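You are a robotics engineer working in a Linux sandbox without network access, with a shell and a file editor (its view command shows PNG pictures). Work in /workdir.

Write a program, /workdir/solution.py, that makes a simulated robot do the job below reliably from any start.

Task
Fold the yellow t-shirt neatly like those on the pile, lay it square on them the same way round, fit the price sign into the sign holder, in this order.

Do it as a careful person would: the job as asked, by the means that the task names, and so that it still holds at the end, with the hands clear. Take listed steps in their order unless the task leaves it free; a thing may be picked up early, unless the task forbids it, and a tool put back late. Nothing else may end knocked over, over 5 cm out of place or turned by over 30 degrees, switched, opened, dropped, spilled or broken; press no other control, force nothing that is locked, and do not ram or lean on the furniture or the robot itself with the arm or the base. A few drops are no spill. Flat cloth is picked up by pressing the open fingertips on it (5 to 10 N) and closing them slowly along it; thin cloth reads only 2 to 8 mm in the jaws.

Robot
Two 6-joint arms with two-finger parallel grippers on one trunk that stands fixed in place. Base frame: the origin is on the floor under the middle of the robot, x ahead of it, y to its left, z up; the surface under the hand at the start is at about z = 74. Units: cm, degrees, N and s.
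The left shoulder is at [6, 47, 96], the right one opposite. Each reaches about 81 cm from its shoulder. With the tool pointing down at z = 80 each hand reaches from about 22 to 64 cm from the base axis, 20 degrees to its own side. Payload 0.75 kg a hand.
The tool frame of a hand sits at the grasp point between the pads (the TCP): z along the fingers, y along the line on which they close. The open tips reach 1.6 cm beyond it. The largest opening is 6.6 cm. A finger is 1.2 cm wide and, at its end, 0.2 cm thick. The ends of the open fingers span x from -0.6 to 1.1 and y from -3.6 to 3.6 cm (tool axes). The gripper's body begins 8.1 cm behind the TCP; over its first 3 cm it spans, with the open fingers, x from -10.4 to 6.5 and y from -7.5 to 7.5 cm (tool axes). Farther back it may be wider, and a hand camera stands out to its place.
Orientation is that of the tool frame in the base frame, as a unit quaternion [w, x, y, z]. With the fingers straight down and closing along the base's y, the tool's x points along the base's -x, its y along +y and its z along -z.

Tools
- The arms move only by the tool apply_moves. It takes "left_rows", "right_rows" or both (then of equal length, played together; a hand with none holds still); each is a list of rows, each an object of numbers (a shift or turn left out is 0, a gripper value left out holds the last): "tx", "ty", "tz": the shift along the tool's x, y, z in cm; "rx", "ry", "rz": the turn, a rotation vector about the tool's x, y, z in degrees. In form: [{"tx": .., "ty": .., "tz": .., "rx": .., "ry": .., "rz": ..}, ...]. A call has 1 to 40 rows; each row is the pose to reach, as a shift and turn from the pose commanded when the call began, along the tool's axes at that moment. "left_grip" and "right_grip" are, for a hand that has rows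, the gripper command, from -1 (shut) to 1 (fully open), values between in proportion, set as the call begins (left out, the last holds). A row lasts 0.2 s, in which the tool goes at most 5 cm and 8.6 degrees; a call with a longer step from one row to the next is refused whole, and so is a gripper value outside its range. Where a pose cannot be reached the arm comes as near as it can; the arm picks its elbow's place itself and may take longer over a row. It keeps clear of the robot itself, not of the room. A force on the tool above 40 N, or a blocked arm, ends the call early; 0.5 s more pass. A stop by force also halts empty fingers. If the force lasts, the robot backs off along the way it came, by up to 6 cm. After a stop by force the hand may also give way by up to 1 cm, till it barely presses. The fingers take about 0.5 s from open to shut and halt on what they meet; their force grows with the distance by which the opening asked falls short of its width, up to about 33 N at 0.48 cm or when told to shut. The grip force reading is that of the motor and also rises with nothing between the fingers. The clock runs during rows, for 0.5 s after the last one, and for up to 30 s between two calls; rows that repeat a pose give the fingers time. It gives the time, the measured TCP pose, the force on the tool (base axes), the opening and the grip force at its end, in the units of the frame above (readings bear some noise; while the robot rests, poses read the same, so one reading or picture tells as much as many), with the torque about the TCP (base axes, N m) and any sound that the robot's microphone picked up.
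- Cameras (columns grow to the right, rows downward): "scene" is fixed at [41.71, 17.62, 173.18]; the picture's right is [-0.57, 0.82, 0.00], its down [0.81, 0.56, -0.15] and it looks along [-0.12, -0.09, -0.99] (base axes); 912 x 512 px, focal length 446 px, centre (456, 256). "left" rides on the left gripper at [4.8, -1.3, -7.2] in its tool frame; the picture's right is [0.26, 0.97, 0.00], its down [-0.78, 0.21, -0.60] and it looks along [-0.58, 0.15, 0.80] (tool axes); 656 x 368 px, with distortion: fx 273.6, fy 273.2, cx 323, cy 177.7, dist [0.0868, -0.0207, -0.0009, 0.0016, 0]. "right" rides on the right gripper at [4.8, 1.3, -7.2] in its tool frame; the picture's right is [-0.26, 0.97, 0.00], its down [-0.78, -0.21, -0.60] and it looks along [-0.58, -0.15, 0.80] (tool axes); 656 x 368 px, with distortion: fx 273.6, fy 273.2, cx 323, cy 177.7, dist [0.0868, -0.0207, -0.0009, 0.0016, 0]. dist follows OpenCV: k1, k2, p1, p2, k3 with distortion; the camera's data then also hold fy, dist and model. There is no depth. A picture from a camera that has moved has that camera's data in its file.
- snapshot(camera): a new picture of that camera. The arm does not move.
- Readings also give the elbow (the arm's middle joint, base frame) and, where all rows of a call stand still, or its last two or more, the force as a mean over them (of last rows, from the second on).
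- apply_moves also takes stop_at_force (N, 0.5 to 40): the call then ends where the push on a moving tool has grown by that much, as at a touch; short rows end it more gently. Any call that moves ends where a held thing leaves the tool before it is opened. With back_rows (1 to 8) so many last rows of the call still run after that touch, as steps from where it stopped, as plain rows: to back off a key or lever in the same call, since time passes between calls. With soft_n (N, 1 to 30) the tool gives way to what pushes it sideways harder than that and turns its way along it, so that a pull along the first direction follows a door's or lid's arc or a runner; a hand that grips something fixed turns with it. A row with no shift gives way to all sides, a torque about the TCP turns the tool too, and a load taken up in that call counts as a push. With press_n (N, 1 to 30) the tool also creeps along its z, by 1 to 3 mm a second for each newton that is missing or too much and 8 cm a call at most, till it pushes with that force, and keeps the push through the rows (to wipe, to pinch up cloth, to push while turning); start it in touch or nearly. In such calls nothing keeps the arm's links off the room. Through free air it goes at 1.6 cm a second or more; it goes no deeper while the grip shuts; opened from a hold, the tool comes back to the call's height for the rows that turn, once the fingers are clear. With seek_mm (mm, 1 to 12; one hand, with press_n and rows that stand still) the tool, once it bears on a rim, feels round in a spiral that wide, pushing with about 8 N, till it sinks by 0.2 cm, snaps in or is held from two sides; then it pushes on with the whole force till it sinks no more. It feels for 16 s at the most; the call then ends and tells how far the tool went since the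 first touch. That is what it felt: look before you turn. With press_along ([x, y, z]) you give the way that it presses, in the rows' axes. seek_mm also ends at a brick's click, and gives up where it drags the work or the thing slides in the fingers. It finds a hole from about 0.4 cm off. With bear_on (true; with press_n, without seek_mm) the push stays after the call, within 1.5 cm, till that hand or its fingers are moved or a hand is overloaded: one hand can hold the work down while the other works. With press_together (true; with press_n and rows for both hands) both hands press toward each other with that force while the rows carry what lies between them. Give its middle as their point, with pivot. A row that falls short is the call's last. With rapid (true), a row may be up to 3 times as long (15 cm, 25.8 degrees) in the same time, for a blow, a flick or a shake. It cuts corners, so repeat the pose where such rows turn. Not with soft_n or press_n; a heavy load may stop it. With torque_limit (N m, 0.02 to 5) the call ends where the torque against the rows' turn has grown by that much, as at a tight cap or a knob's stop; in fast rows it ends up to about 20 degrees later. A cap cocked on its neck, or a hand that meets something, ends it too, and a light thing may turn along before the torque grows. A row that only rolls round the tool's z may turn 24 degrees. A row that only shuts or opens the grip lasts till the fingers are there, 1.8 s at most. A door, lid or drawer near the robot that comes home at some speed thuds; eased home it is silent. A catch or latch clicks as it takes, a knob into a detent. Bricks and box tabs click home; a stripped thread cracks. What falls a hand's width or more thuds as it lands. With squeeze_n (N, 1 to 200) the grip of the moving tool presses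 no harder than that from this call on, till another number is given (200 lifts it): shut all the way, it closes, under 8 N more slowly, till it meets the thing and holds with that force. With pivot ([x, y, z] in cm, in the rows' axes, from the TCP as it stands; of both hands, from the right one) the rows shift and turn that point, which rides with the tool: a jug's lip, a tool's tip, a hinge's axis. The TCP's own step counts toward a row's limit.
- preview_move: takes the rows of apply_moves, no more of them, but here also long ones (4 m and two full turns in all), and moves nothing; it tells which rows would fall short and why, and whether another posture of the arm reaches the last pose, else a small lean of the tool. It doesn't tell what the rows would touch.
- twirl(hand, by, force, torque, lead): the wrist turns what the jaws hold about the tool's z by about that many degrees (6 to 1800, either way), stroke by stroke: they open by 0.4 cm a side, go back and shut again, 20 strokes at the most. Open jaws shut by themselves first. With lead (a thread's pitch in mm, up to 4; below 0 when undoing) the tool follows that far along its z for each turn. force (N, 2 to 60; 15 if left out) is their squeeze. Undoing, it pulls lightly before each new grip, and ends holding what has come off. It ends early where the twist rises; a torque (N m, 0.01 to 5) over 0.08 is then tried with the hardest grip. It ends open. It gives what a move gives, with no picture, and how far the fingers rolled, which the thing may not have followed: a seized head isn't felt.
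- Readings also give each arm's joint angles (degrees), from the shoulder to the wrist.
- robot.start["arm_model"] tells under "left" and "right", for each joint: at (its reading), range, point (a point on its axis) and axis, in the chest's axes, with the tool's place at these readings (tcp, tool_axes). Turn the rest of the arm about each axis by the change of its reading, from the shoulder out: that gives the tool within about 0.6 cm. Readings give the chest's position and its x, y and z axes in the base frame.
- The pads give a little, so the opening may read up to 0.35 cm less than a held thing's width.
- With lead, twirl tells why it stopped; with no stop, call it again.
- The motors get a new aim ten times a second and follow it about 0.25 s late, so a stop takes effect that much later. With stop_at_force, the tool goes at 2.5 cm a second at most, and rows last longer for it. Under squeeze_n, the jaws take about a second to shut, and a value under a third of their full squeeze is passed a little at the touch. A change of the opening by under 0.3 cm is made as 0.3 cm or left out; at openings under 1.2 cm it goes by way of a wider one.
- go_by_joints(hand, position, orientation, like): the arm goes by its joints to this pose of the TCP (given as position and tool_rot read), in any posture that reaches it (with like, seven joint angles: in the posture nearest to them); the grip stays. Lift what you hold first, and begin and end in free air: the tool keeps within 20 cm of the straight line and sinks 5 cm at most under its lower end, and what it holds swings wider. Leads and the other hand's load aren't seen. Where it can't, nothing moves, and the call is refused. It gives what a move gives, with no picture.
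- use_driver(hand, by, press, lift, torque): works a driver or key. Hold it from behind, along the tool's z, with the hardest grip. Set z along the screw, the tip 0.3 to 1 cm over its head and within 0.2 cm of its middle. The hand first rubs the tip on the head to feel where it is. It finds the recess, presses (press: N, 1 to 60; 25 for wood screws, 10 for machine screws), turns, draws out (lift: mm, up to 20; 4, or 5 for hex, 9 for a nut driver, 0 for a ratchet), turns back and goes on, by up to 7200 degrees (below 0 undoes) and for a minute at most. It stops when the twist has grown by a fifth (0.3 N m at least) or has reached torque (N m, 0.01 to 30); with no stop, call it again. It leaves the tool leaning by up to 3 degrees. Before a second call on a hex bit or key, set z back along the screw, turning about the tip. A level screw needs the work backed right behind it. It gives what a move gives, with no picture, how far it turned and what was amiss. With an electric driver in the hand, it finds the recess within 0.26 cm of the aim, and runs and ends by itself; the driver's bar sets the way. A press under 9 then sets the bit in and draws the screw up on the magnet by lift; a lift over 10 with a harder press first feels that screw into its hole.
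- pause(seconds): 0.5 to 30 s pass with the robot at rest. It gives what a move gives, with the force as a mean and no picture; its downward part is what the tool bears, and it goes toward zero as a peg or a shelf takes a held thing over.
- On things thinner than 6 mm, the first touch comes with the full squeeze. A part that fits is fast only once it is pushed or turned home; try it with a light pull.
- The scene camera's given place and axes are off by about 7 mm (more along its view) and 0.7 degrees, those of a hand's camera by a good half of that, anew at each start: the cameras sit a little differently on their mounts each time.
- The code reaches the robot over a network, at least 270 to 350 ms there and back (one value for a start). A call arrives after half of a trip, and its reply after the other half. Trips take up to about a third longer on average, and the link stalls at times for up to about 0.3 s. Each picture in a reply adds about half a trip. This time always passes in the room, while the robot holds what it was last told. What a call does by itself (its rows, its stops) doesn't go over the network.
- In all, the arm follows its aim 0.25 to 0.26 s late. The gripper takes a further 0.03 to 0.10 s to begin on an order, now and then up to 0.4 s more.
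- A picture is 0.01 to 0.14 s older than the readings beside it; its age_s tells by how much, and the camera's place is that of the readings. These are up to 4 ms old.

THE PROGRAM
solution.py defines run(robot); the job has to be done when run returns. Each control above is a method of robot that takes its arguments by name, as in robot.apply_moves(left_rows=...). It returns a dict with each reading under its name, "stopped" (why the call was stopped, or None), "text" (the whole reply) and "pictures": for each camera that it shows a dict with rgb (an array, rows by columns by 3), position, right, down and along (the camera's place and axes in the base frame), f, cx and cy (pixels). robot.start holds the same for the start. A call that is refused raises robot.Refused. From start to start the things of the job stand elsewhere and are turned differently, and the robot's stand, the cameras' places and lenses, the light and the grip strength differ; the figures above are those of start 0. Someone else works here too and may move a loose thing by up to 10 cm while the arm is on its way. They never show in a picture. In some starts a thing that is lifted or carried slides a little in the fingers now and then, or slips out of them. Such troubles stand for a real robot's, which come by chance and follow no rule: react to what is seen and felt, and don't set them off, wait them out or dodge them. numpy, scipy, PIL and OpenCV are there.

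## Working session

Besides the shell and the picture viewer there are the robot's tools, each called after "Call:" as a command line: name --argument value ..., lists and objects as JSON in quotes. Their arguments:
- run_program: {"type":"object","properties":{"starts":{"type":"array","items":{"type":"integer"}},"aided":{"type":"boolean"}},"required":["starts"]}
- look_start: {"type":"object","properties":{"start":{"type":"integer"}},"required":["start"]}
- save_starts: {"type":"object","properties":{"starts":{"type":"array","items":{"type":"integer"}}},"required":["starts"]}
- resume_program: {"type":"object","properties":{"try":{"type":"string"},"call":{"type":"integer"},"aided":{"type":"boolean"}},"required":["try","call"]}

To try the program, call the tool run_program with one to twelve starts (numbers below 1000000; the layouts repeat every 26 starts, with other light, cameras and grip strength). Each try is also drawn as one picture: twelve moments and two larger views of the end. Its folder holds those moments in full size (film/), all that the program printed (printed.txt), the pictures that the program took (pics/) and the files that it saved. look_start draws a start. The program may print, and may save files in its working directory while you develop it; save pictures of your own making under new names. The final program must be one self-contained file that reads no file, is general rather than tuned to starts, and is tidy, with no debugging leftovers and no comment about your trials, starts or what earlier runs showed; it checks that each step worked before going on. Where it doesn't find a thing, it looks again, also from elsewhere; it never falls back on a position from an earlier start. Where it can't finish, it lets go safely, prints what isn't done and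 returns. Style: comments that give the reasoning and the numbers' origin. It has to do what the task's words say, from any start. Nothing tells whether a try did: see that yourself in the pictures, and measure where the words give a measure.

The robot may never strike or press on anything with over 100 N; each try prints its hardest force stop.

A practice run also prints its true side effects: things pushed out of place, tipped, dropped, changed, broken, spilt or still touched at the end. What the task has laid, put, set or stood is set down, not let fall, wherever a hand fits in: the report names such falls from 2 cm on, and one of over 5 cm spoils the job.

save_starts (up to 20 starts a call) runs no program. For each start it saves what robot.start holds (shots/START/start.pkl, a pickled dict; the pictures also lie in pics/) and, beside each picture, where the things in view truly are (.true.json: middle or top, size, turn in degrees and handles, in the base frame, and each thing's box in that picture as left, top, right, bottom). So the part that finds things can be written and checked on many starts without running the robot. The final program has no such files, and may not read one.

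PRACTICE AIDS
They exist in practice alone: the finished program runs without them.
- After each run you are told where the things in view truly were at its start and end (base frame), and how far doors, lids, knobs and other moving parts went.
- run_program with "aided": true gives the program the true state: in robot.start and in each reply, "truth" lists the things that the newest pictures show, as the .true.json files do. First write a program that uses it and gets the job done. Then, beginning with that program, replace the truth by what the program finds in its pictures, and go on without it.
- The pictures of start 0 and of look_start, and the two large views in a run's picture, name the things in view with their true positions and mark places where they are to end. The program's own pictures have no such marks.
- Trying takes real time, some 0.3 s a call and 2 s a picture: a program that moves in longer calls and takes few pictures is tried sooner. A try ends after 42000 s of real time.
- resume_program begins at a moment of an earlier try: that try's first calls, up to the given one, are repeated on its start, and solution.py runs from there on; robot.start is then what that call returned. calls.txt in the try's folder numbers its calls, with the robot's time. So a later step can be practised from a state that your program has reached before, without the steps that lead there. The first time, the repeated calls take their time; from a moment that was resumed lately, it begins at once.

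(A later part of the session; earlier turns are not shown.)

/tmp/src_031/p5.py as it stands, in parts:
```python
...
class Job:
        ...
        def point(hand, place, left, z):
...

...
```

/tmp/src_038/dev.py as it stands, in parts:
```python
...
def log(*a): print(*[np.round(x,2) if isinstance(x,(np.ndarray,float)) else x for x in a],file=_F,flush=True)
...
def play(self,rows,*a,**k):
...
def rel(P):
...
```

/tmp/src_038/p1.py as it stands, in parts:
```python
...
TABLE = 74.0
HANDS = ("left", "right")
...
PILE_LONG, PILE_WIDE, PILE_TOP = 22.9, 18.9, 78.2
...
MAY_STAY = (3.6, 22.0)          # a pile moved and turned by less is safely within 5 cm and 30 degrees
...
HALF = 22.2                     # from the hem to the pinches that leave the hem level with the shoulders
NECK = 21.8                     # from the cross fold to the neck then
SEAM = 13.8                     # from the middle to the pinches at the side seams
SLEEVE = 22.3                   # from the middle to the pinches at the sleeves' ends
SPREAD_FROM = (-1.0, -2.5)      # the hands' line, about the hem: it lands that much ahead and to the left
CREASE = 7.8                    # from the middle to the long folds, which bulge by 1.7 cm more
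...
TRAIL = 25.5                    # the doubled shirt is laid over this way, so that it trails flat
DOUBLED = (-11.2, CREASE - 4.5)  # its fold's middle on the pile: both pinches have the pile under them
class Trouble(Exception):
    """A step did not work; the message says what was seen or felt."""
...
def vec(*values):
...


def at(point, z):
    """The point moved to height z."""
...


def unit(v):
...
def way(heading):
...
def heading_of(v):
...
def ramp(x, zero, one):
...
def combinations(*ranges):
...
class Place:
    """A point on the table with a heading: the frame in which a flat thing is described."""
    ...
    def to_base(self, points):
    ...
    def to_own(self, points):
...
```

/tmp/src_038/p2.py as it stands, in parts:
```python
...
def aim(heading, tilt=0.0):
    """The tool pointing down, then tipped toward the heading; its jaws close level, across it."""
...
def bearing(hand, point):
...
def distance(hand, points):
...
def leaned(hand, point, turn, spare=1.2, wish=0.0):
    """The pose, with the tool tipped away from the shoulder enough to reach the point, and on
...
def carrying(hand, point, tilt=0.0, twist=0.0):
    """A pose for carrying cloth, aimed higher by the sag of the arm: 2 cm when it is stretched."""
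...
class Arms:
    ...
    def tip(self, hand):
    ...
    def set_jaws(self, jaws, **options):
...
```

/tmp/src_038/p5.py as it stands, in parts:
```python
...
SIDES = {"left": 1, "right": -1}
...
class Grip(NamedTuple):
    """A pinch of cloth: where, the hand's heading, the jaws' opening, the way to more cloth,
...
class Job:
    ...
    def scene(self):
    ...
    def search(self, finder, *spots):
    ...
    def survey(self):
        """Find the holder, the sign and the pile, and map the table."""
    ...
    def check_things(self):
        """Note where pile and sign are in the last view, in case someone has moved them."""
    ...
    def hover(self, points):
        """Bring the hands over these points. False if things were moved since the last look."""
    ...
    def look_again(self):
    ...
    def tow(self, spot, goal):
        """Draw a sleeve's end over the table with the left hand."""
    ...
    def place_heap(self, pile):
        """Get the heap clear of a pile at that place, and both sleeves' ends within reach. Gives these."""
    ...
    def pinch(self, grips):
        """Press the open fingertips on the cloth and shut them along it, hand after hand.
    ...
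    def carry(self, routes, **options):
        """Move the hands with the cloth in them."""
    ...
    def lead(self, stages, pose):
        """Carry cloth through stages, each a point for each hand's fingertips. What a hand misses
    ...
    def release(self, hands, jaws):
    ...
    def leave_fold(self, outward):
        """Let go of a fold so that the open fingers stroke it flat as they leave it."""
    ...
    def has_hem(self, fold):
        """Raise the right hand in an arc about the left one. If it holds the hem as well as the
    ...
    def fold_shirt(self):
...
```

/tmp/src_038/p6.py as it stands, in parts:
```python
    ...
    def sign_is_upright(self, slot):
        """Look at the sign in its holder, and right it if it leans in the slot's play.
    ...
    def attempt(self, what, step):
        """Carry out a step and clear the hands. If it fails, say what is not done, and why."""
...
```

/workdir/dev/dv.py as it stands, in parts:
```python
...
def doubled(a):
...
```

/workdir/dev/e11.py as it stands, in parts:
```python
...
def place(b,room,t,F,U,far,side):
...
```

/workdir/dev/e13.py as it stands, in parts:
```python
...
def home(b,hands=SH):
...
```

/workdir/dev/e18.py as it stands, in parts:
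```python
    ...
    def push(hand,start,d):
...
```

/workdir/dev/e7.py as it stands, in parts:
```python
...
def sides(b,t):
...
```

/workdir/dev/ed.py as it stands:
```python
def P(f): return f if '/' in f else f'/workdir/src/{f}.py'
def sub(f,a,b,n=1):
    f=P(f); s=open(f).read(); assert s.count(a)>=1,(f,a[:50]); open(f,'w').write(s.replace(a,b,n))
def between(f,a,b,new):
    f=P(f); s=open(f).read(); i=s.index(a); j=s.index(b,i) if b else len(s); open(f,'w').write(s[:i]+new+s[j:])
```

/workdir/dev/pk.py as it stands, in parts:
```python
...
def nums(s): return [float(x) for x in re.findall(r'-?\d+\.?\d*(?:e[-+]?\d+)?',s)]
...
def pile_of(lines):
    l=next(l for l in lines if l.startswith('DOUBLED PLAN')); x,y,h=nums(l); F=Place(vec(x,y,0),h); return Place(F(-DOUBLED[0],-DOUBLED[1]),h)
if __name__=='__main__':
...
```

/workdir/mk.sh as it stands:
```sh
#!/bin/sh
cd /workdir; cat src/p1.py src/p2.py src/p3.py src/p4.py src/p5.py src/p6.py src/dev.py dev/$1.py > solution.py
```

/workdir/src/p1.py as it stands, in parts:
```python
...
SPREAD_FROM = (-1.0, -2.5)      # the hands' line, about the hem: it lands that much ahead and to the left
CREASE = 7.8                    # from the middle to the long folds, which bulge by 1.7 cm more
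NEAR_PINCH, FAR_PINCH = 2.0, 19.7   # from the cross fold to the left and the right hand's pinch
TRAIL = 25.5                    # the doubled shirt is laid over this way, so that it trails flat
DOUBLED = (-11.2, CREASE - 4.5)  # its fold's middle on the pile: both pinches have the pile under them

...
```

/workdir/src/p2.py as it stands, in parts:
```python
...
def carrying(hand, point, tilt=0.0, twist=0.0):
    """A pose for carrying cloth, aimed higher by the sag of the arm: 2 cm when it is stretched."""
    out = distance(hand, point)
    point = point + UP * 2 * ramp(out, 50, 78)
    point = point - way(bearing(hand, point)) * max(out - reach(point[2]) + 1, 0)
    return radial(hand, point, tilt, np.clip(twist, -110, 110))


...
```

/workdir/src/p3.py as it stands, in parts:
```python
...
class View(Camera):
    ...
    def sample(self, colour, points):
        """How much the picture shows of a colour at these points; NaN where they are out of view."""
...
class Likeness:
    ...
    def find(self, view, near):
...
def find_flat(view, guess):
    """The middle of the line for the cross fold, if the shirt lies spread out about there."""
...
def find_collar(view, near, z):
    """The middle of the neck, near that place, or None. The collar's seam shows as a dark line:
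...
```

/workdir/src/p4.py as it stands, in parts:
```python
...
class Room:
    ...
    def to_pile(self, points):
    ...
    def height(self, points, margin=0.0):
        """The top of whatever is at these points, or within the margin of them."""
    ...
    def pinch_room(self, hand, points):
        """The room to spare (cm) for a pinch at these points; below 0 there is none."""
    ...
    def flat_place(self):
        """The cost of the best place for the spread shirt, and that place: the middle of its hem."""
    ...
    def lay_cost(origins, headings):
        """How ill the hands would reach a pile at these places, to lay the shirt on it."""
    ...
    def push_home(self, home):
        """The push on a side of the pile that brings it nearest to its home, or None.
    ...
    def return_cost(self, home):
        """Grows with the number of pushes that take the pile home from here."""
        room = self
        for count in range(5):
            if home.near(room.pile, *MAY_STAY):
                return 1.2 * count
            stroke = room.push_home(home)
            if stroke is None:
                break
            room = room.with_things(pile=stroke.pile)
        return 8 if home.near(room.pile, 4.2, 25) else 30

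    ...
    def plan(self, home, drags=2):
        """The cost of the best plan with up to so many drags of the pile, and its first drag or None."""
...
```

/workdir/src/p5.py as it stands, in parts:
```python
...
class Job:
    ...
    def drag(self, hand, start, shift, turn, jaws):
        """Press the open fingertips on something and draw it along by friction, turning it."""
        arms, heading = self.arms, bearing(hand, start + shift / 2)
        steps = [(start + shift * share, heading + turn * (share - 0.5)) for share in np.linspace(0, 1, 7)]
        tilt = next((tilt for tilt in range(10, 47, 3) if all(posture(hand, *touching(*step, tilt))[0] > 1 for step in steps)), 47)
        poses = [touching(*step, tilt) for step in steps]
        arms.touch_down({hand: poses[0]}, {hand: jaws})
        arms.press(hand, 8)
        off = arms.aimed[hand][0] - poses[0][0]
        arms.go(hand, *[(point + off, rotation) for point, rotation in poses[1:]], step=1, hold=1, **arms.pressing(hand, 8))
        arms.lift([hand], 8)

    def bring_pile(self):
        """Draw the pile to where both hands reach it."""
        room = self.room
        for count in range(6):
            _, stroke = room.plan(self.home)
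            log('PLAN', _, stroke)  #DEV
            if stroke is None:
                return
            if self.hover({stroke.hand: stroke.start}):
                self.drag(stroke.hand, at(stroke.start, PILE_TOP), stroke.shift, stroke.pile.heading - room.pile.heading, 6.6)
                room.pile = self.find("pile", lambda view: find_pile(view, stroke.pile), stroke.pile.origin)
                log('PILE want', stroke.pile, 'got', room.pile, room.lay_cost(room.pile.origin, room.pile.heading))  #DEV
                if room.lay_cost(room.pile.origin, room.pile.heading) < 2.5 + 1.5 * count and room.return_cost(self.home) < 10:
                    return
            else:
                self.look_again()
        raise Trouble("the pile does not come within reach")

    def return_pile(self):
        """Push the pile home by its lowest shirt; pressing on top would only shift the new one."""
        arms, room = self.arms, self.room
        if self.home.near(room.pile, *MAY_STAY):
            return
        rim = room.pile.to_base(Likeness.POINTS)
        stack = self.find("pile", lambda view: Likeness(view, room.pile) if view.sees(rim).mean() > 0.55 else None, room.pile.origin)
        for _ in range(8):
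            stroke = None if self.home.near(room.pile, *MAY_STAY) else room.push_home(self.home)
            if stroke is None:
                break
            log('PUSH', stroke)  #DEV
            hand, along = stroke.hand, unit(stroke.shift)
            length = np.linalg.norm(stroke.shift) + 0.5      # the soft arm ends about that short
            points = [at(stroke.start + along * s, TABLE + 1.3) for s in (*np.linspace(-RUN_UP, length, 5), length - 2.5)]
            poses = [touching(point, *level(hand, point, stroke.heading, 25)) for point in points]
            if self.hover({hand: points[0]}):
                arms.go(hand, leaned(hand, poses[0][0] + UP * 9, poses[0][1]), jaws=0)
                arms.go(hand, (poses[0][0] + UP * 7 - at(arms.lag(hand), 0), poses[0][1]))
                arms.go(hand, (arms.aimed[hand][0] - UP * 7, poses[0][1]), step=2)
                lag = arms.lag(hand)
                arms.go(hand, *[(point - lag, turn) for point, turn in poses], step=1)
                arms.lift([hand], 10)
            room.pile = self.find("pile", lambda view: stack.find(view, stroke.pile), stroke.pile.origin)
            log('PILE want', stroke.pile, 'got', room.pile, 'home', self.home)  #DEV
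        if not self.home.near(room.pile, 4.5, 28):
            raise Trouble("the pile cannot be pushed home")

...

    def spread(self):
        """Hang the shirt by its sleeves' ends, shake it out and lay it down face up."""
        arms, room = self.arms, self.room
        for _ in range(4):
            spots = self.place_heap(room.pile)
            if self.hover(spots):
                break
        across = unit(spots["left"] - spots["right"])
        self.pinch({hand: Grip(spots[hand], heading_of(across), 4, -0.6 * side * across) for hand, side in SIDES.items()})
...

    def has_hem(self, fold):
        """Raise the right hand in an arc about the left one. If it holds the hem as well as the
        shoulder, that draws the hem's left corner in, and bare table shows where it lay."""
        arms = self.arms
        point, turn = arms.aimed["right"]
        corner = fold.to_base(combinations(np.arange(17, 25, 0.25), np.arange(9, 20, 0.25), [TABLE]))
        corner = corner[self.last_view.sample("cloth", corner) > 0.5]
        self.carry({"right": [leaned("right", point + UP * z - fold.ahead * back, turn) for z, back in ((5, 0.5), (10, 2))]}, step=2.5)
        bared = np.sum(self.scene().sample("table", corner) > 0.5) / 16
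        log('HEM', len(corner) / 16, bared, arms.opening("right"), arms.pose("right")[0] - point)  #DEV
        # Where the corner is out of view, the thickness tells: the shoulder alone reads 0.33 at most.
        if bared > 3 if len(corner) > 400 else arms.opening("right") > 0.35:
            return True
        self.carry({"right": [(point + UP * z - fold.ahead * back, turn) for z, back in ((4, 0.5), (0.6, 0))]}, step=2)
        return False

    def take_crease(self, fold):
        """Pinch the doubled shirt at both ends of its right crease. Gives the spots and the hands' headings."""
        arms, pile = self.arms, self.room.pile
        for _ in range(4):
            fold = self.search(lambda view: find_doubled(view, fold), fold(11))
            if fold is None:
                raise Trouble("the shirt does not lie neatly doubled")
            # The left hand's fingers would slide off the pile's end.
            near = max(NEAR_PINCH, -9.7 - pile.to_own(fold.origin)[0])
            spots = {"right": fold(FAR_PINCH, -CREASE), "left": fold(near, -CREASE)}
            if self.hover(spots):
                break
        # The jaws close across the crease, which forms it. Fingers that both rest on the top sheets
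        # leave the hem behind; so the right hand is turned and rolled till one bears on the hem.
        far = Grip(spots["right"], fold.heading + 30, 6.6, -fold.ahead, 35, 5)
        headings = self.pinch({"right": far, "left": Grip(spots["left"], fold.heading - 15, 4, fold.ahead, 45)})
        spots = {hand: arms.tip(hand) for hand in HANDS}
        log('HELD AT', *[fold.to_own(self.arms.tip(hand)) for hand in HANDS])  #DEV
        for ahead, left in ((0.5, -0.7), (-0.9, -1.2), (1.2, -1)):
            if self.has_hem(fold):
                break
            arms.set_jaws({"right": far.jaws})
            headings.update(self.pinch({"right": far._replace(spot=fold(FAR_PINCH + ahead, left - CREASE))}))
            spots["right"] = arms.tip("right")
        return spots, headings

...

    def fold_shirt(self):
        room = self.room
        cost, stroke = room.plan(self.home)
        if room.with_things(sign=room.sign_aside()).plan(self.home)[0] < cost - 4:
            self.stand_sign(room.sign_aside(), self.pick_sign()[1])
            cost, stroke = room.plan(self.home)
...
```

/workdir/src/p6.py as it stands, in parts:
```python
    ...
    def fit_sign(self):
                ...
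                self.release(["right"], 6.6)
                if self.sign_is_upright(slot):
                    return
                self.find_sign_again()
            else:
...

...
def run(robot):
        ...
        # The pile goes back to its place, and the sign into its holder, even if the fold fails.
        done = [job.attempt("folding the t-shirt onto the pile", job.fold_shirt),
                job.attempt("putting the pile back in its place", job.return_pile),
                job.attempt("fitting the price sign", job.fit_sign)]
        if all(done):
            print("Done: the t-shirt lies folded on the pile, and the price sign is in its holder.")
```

```bash
cd /workdir && python3 - <<'E'
import sys; sys.path.insert(0,'dev')
from ed import *
sub('p2',"np.clip(twist, -110, 110))","np.clip(twist, -160, 160))")
sub('p1','''CREASE = 7.8                    # from the middle to the long folds, which bulge by 1.7 cm more
NEAR_PINCH, FAR_PINCH = 2.0, 19.7   # from the cross fold to the left and the right hand's pinch''','''CREASE = 8.4                    # from the middle to the long folds, which bulge by 1 cm more
NEAR_PINCH, FAR_PINCH = 2.0, 19.8   # from the cross fold to the left and the right hand's pinch''')
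sub('p1',"DOUBLED = (-11.2, CREASE - 4.5) ","DOUBLED = (-11.2, CREASE - 4.7) ")
sub('p5','''        arms, heading = self.arms, bearing(hand, start + shift / 2)
''','''        arms, heading = self.arms, bearing(hand, start + shift / 2)
        shift = shift + 0.6 * unit(shift)         # the soft arm ends about that short
''')
sub('p5','''        for count in range(6):
            _, stroke = room.plan(self.home)''','''        for count in range(5):
            _, stroke = room.plan(self.home)''')
sub('p5','''            else:
                self.look_again()
        raise Trouble("the pile does not come within reach")
''','''            else:
                self.look_again()
        # Stretched arms still lay the shirt well up to a cost of about 20.
        if room.lay_cost(room.pile.origin, room.pile.heading) > 25:
            raise Trouble("the pile does not come within reach")
''')
between('p5','    def spread(self):','    def has_hem(self, fold):','''    def lift_heap(self):
        """Take the heap by both sleeves' ends, and draw them out of it."""
        for _ in range(4):
            spots = self.place_heap(self.room.pile)
            if self.hover(spots):
                break
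        across = unit(spots["left"] - spots["right"])
        self.pinch({hand: Grip(spots[hand], heading_of(across), 4, -0.6 * side * across) for hand, side in SIDES.items()})
        # The heap's bulk lies on the shoulders, and would wrap round them if they were lifted
        # straight up. Drawn ahead, low and taut, they come out from under it. The right hand has
        # to clear the pile.
        line = Place(spots["left"], -12)
        span = np.linalg.norm(spots["left"] - spots["right"])
        self.carry({"left": [carrying("left", line(ahead, 0, z), 15) for ahead, z in ((1, 79), (8, 82), (18, 88), (18, 96))],
                    "right": [carrying("right", line(ahead, -width, z), 15)
                              for ahead, width, z in ((1, span, 87), (8, span / 2 + 18, 89), (18, 42, 91), (18, 43, 96))]}, step=3)

    def lift_sleeves(self, hem):
        """Take the shirt up again by its sleeves, where they were laid. Gives half the hands' span."""
        room, spots = self.room, {}
        for hand, side in SIDES.items():
            sleeve = hem.to_base(combinations(np.arange(23, 35, 0.5), SPREAD_FROM[1] + side * np.arange(14, 26, 0.5), [TABLE]))

            def end(view):
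                # Well within the cloth, as far out as there is room for a pinch, and near the hands' line.
                solid = np.all([view.sample("cloth", sleeve + way(heading)) > 0.5 for heading in range(0, 360, 60)], 0)
                points = sleeve[solid & (room.pinch_room(hand, sleeve) > -2) & (room.to_pile(sleeve) > 0)]
                own = hem.to_own(points)
                return points[(side * own[:, 1] - 0.2 * np.abs(own[:, 0] - 28.5)).argmax()] if len(points) > 8 else None

            spots[hand] = self.find(f"shirt's {hand} sleeve", end, sleeve.mean(0))
        log('SLEEVES', *[hem.to_own(spot) for spot in spots.values()])  #DEV
        self.hover(spots)
        self.pinch({hand: Grip(spots[hand], hem.heading + 90, 4, -0.6 * side * hem.left) for hand, side in SIDES.items()})
        self.carry({hand: [carrying(hand, at(spot, 96), 15)] for hand, spot in spots.items()}, step=3)
        return min(np.linalg.norm(spots["left"] - spots["right"]) / 2, SLEEVE)

    def shake_out(self, hem, half_span):
        """Shake the shirt out as it hangs by its sleeves, and lay it down face up, its hem there."""
        arms, room, middle = self.arms, self.room, Place(hem(*SPREAD_FROM), hem.heading)

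        def routes(*path):
            points = {hand: [middle(ahead, half_span * side, z) for ahead, z in path] for hand, side in SIDES.items()}
            return {hand: [carrying(hand, at(point, max(point[2], room.height(point, 3) + 4)), 15) for point in points[hand]]
                    for hand in HANDS}

        self.carry(routes((12, 117)))
        arms.play(routes(*[(ahead, 117) for ahead in (16, 18, 14, 9, 6, 10, 15, 18, 14, 10, 7, 5, 4, 3)]), rapid=True)
        self.carry(routes((0, 115)), hold=5)
        # The hem hangs 26 to 33 cm under the hands. It has to land early in either case, for cloth
        # that is still slack at the end falls back over the chest in a roll.
        self.carry(routes((-3, 109), (-1.5, 106), (1.5, 99.5), (9, 94), (26, 83), (29.5, 80)), step=3)
        self.release(HANDS, 4)

    def over_seams(self, line):
        """Bring the hands over the side seams of the shirt that should lie at about that line.
        Gives the line as it is seen; None if the shirt doesn't lie flat."""
        for _ in range(5):
            line = self.search(lambda view: find_flat(view, line), line(-10))
            if line is None:
                break
            self.check_things()
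            spots = {hand: line(0, SEAM * side) for hand, side in SIDES.items()}
            beyond = distance("right", spots["right"]) - 70
            if beyond > 2:
                shift = -line.left * (beyond + 1)
                if self.hover({"left": spots["right"]}):
                    self.tow(spots["right"], spots["right"] + shift)
                    line = Place(line.origin + shift, line.heading)
            elif self.hover(spots):
                return line
        return None

    def spread(self):
        """Spread the shirt out, anew if it doesn't come to lie flat. Gives the line for its cross fold."""
        self.lift_heap()
        _, hem = self.room.flat_place()
        log('FLAT PLAN', hem)  #DEV
        for count in range(3):
            self.shake_out(hem, self.lift_sleeves(hem) if count else SLEEVE)
            line = self.over_seams(Place(hem(HALF), hem.heading))
            if count < self.redo: continue  #DEV
            if line:
                return line
        raise Trouble("the shirt does not lie spread out")

    def double(self, line):
        """Lift the shirt by its side seams, at that line across it, and lay it down doubled."""
        room = self.room
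        # The left hand creeps ahead by 0.5 cm as it presses.
        spots = {"left": line(-0.5, SEAM), "right": line(0, -SEAM)}
        headings = self.pinch({hand: Grip(spots[hand], line.heading + 90, 3.5, -side * line.left) for hand, side in SIDES.items()})
        fold = Place(room.pile(*DOUBLED), room.pile.heading)
        log('DOUBLED PLAN', fold)  #DEV

        def pose(hand, point, place=fold):
            # The hands turn with the shirt, lest they curl its sides.
            return carrying(hand, point, 35, headings[hand] + place.heading - line.heading - bearing(hand, point))

        def stages(place, *path):
            # The left side comes down beside the pile.
            return [{hand: place(along, SEAM * side, PILE_TOP + z - 2.5 * (hand == "left")) for hand, side in SIDES.items()}
                    for along, z in path]

        # Both halves must hang free, although a rising arm trails by 5 cm.
        self.carry({hand: [pose(hand, stage[hand], line) for stage in stages(line, (3, 11), (6, 34))] for hand in HANDS}, step=3.5)
        self.carry({hand: [pose(hand, point)] for hand, point in stages(fold, (TRAIL, 32))[0].items()}, step=3.5, hold=3)
        self.lead(stages(fold, (TRAIL, 26), (TRAIL, 20), (TRAIL - 6, 16), (12, 9.5), (5.5, 4), (3, 2.3), (0.8, 1.8)), pose)
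        self.leave_fold(-fold.ahead)
        return fold

''')
between('p5','''            # The left hand's fingers would slide off''','''    def fold_shirt(self):''','''            neck = Place(fold(NECK), fold.heading)
            neck = find_collar(self.last_view, neck, PILE_TOP + 1.4) or neck
            # The left hand's fingers would slide off the pile's end.
            near = max(NEAR_PINCH, -9.7 - pile.to_own(fold.origin)[0])
            spots = {"right": neck(FAR_PINCH - NECK, -CREASE), "left": fold(near, -CREASE)}
            if self.hover(spots):
                break
        # The jaws close across the crease, which forms it. Fingers that both rest on the top sheets
        # leave the hem behind; so the right hand is turned and rolled till one bears on the hem.
        # The other one keeps 1 cm clear of the collar, which it would drag along.
        far = Grip(spots["right"], fold.heading + 33, 5.4, -fold.ahead, 35, 6)
        headings = self.pinch({"right": far, "left": Grip(spots["left"], fold.heading - 15, 4, fold.ahead, 45)})
        spots = {hand: arms.tip(hand) for hand in HANDS}
        log('HELD AT', *[fold.to_own(self.arms.tip(hand)) for hand in HANDS], *[pile.to_own(self.arms.tip(hand)) for hand in HANDS], headings)  #DEV
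        for ahead, left in ((0.5, -0.5), (-0.9, -1), (1.2, -0.8)):
            if self.has_hem(fold):
                break
            arms.set_jaws({"right": far.jaws})
            headings.update(self.pinch({"right": far._replace(spot=far.spot + ahead * fold.ahead + left * fold.left)}))
            spots["right"] = arms.tip("right")
        return spots, headings

    def lay(self, spots, headings, skews):
        """Hang the doubled shirt from its right crease and lay it on the pile in a Z."""
        pile = self.room.pile

        def pose(hand, point):
            # A hand that twisted would pleat the cloth.
            lean = Rot.from_rotvec(way(headings[hand] + skews[hand] - 90) * (35 if hand == "right" else 50), degrees=True)
            return leaned(hand, carrying(hand, point)[0], lean * aim(headings[hand]))

        def stages(*path):
            # The fold's end hangs lower than the collar's. The left hand makes up for that, which
            # swings the lower edge toward it; so both hands keep ahead while they are high.
            return [{hand: pile(pile.to_own(spots[hand])[0] + 1.8 * high, left + 0.4 * high * (hand == "left"),
                                PILE_TOP + z + 2.2 * high * (hand == "left")) for hand in HANDS}
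                    for left, z in path for high in [ramp(z, 2, 10.8)]]

        self.carry({hand: [pose(hand, at(spots[hand], PILE_TOP + 13))] for hand in HANDS}, step=2.5, hold=1)
        self.carry({hand: [pose(hand, stage[hand]) for stage in stages((-1, 25), (-4.8, 40.5))] for hand in HANDS}, step=3.5, hold=2)
        # The left sleeve and flap go down leftward, the front back over them, the right flap under it.
        self.lead(stages((-4.8, 36.5), (-4.8, 32), (-1.6, 27.6), (2.7, 23.3), (7.2, 18.8), (11.2, 13.8), (11.2, 13.8),
                         (8.3, 12.6), (4, 10), (-3.6, 5), (-6.3, 2.9), (-6.3, 2.9)), pose)

''')
sub('p6','''        done = [job.attempt("folding the t-shirt onto the pile", job.fold_shirt),
                job.attempt("putting the pile back in its place", job.return_pile),
                job.attempt("fitting the price sign", job.fit_sign)]
''','''        done = [job.attempt("folding the t-shirt onto the pile", job.fold_shirt),
                job.attempt("putting the pile back in its place", job.return_pile),
                job.attempt("fitting the price sign", job.fit_sign)]
''')
E
grep -n "CREASE" src/*.py
```

```text
src/p1.py:36:CREASE = 8.4                    # from the middle to the long folds, which bulge by 1 cm more
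src/p1.py:39:DOUBLED = (-11.2, CREASE - 4.7)  # its fold's middle on the pile: both pinches have the pile under them
src/p4.py:143:        crossing = bearing("right", origins + rotated(vec(6, -CREASE), headings)) - headings
src/p5.py:479:            spots = {"right": neck(FAR_PINCH - NECK, -CREASE), "left": fold(near, -CREASE)}
```

```bash
cd /workdir && python3 - <<'E'
import sys; sys.path.insert(0,'dev')
from ed import *
sub('p5',"side * np.arange(14, 26, 0.5)","side * np.arange(14, SLEEVE - 0.5, 0.5)")
sub('p5',"(room.pinch_room(hand, sleeve) > -2) & (room.to_pile(sleeve) > 0)]","(room.pinch_room(hand, sleeve) > -2)]")
sub('p5',"return min(np.linalg.norm(spots[\"left\"] - spots[\"right\"]) / 2, SLEEVE)","return np.linalg.norm(spots[\"left\"] - spots[\"right\"]) / 2")
sub('p5','''    def return_pile(self):
        """Push the pile home by its lowest shirt; pressing on top would only shift the new one."""''','''    def push_pile(self):
        """Push the pile homeward by its lowest shirt; pressing on top would only shift the new one."""''')
sub('p5','''        if self.home.near(room.pile, *MAY_STAY):
            return
        rim =''','''        if self.home.near(room.pile, *MAY_STAY) or room.push_home(self.home) is None:
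            return
        rim =''')
sub('p5','''        if not self.home.near(room.pile, 4.5, 28):
''','''
    def return_pile(self):
        self.push_pile()
        if not self.home.near(self.room.pile, 4.5, 28):
''')
sub('p6','''                if self.sign_is_upright(slot):
                    return''','''                if self.sign_is_upright(slot):
                    room.sign = slot
                    return''')
sub('p6','''                job.attempt("putting the pile back in its place", job.return_pile),
                job.attempt("fitting the price sign", job.fit_sign)]''','''                job.attempt("pushing the pile back", job.push_pile),
                job.attempt("fitting the price sign", job.fit_sign),
                # The sign may have stood in the way of a push.
                job.attempt("leaving the pile in its place", job.return_pile)]''')
sub('p5',"        log('DOUBLED PLAN', fold)  #DEV","        log('DOUBLED PLAN', fold, room.pile)  #DEV")
sub('dev/pk.py',"x,y,h=nums(l); F=Place(vec(x,y,0),h); return Place(F(-DOUBLED[0],-DOUBLED[1]),h)","q=nums(l); F=Place(vec(q[0],q[1],0),q[2]); return Place(vec(q[3],q[4],0),q[5]) if len(q)>3 else Place(F(11.2,-3.3),q[2])")
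E
cat > dev/e29.py <<'E'

Job.peek=lambda s:None
Job.inspect=lambda s:None
Job.redo=0
def finish(s,spots,headings):
    P=s.room.pile
    log('TWISTS',*[round(headings[h]-bearing(h,spots[h])) for h in HANDS])
    for k,(l,r) in enumerate([(-45,-5),(-25,-5),(-45,15)]):
        s.lay(spots,headings,{'left':l,'right':r})
        s.scene(); log('HELD%d'%k); rel(P)
    s.leave_fold(-P.left)
Job.finish=finish
def main(robot):
    job=Job(robot); job.survey(); job.redo=int(job.room.holder.origin[0]<36)
    job.attempt('fold',job.fold_shirt)
    if job.room.holder.origin[0]>42:
        job.attempt('push',job.push_pile); job.attempt('sign',job.fit_sign); job.attempt('return',job.return_pile)
E
./mk.sh e29; rm -f /tmp/mock/log.txt; python3 dev/mock.py 19 | tail -5; grep -v '^\[' /tmp/mock/log.txt | cut -c1-200 | tail -60
```

```text
Not done: fold; the shirt does not lie neatly folded and square on the pile.
19 ok 251.2 ['REACH 157 left -1.5', 'REACH 158 left -1.5', 'REACH 159 left -0.6']
  snap 103 scene ('own', [[52.3, 16.2, 74.2], [59.3, 17.6, 74.2], [64.7, 6.5, 74.1], [55.3, 24.9, 74.1]], [68.1, 14.2, 74.5], 84.4) ([57.4, -16.0], 7.0) ([57.5, -15.3], 4.0)
HEM 56.94 0.0 0.8 [-1.98 -0.26 10.  ]
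GRIP right [(0.8, 20)]
TWISTS 19 10
   miss [ 0.37 -1.55  1.65] [1.21 0.8  0.75]
   miss [-0.05  0.08 -0.65] [-0.15 -0.09 -0.39]
   miss [-0.11  0.16 -0.54] [-0.03  0.    0.07]
   miss [-0.07  0.1  -0.4 ] [0.01 0.03 0.18]
   miss [-0.    0.   -0.27] [0.02 0.04 0.22]
   miss [ 0.   -0.   -0.24] [0.05 0.07 0.3 ]
   miss [ 0. -0.  0.] [-0. -0. -0.]
   miss [0.   0.   0.17] [-0.09 -0.1  -0.32]
   miss [-0.    0.    0.26] [-0.12 -0.12 -0.34]
   miss [-0.   -0.    0.45] [-0.16 -0.11 -0.46]
   miss [ 0.08 -0.12  0.35] [ 0.   -0.   -0.09]
   miss [-0.01  0.02 -0.04] [ 0. -0. -0.]
  snap 125 scene ('own', [[52.3, 16.2, 74.2], [59.3, 17.6, 74.2], [64.7, 6.5, 74.1], [55.3, 24.9, 74.1]], [68.1, 14.2, 74.5], 84.4) ([57.4, -16.0], 7.0) ([57.5, -15.3], 4.0)
HELD0
   REL [1.4, 24.2, 8.5, 24.7, 12.4, 13.0, 5.5, 32.5, 16.8, 20.2] [12.9, 11.7, 16.7, 28.4, 4.1, 34.9, 0.2, 23.1] 84.4
   miss [ 0.74 -1.39  1.41] [1.2  0.79 0.75]
   miss [-0.08  0.12 -0.55] [-0.15 -0.09 -0.38]
   miss [-0.11  0.17 -0.51] [-0.03  0.    0.07]
   miss [-0.01  0.02 -0.29] [0.01 0.03 0.18]
   miss [-0.    0.   -0.28] [0.02 0.04 0.22]
   miss [-0.   -0.   -0.24] [0.05 0.07 0.3 ]
   miss [-0. -0.  0.] [-0. -0. -0.]
   miss [-0.    0.    0.17] [-0.09 -0.1  -0.32]
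   miss [0.   0.   0.26] [-0.12 -0.12 -0.34]
   miss [-0.   -0.    0.46] [-0.16 -0.11 -0.46]
   miss [-0.    0.    0.17] [ 0.   -0.   -0.09]
   miss [-0.  0. -0.] [ 0. -0. -0.]
  snap 140 scene ('own', [[52.3, 16.2, 74.2], [59.3, 17.6, 74.2], [64.7, 6.5, 74.1], [55.3, 24.9, 74.1]], [68.1, 14.2, 74.5], 84.4) ([57.4, -16.0], 7.0) ([57.5, -15.3], 4.0)
HELD1
   REL [1.4, 24.2, 8.5, 24.7, 12.4, 13.0, 5.5, 32.5, 16.8, 20.2] [12.9, 11.7, 16.7, 28.4, 4.1, 34.9, 0.2, 23.1] 84.4
   miss [ 0.34 -1.52  1.65] [1.01 1.04 0.83]
   miss [-0.05  0.07 -0.6 ] [-0.13 -0.08 -0.38]
   miss [-0.11  0.17 -0.58] [-0.05 -0.01  0.05]
   miss [-0.07  0.1  -0.4 ] [0.   0.03 0.19]
   miss [-0.    0.   -0.27] [0.02 0.04 0.23]
   miss [ 0.   -0.   -0.24] [0.03 0.05 0.26]
   miss [ 0. -0.  0.] [-0.    0.   -0.01]
   miss [0.   0.   0.17] [-0.07 -0.08 -0.3 ]
   miss [-0.    0.    0.26] [-0.11 -0.11 -0.35]
   miss [-0.   -0.    0.45] [-0.21 -0.15 -0.51]
   miss [ 0.08 -0.12  0.35] [-0.    0.   -0.09]
   miss [-0.01  0.02 -0.04] [-0.  0. -0.]
  snap 155 scene ('own', [[52.3, 16.2, 74.2], [59.3, 17.6, 74.2], [64.7, 6.5, 74.1], [55.3, 24.9, 74.1]], [68.1, 14.2, 74.5], 84.4) ([57.4, -16.0], 7.0) ([57.5, -15.3], 4.0)
HELD2
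   REL [1.4, 24.2, 8.5, 24.7, 12.4, 13.0, 5.5, 32.5, 16.8, 20.2] [12.9, 11.7, 16.7, 28.4, 4.1, 34.9, 0.2, 23.1] 84.4
   REACH 157 left -1.5
   REACH 158 left -1.5
   REACH 159 left -0.6
  snap 163 scene ('own', [[52.3, 16.2, 74.2], [59.3, 17.6, 74.2], [64.7, 6.5, 74.1], [55.3, 24.9, 74.1]], [68.1, 14.2, 74.5], 84.4) ([57.4, -16.0], 7.0) ([57.5, -15.3], 4.0)
STATE laid {'name': 'yellow t-shirt', 'centre': [60.5, 17.1, 77.2], 'corners': [[65.3, 5.3, 74.6], [66.9, 22.3, 79.8], [53.6, 27.1, 74.4], [51.3, 14.9, 75.3]], 'top_z': 84.4, 'own_corners': [[52.3, 16
   REL [1.4, 24.2, 8.5, 24.7, 12.4, 13.0, 5.5, 32.5, 16.8, 20.2] [12.9, 11.7, 16.7, 28.4, 4.1, 34.9, 0.2, 23.1] 84.4
  snap 164 scene ('own', [[52.3, 16.2, 74.2], [59.3, 17.6, 74.2], [64.7, 6.5, 74.1], [55.3, 24.9, 74.1]], [68.1, 14.2, 74.5], 84.4) ([57.4, -16.0], 7.0) ([57.5, -15.3], 4.0)
PACKET [ 1.39 -6.23] -1.63 0.7125072 5.87
  snap 166 right ([34.6, -15.6, 76.5], -66.0, 0) ([57.4, -16.0], 7.0) ([57.5, -15.3], 4.0)
PACKET [-3.3  -5.17] 2.37 0.42223117 4.57
TROUBLE the shirt does not lie neatly folded and square on the pile
```

```bash
cd /workdir; wc -l src/*.py solution.py; cat dev/e29.py
```

```text
    60 src/dev.py
   114 src/p1.py
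   290 src/p2.py
   444 src/p3.py
   233 src/p4.py
   535 src/p5.py
   203 src/p6.py
  1896 solution.py
  3775 total

Job.peek=lambda s:None
Job.inspect=lambda s:None
Job.redo=0
def finish(s,spots,headings):
    P=s.room.pile
    log('TWISTS',*[round(headings[h]-bearing(h,spots[h])) for h in HANDS])
    for k,(l,r) in enumerate([(-45,-5),(-25,-5),(-45,15)]):
        s.lay(spots,headings,{'left':l,'right':r})
        s.scene(); log('HELD%d'%k); rel(P)
    s.leave_fold(-P.left)
Job.finish=finish
def main(robot):
    job=Job(robot); job.survey(); job.redo=int(job.room.holder.origin[0]<36)
    job.attempt('fold',job.fold_shirt)
    if job.room.holder.origin[0]>42:
        job.attempt('push',job.push_pile); job.attempt('sign',job.fit_sign); job.attempt('return',job.return_pile)
```

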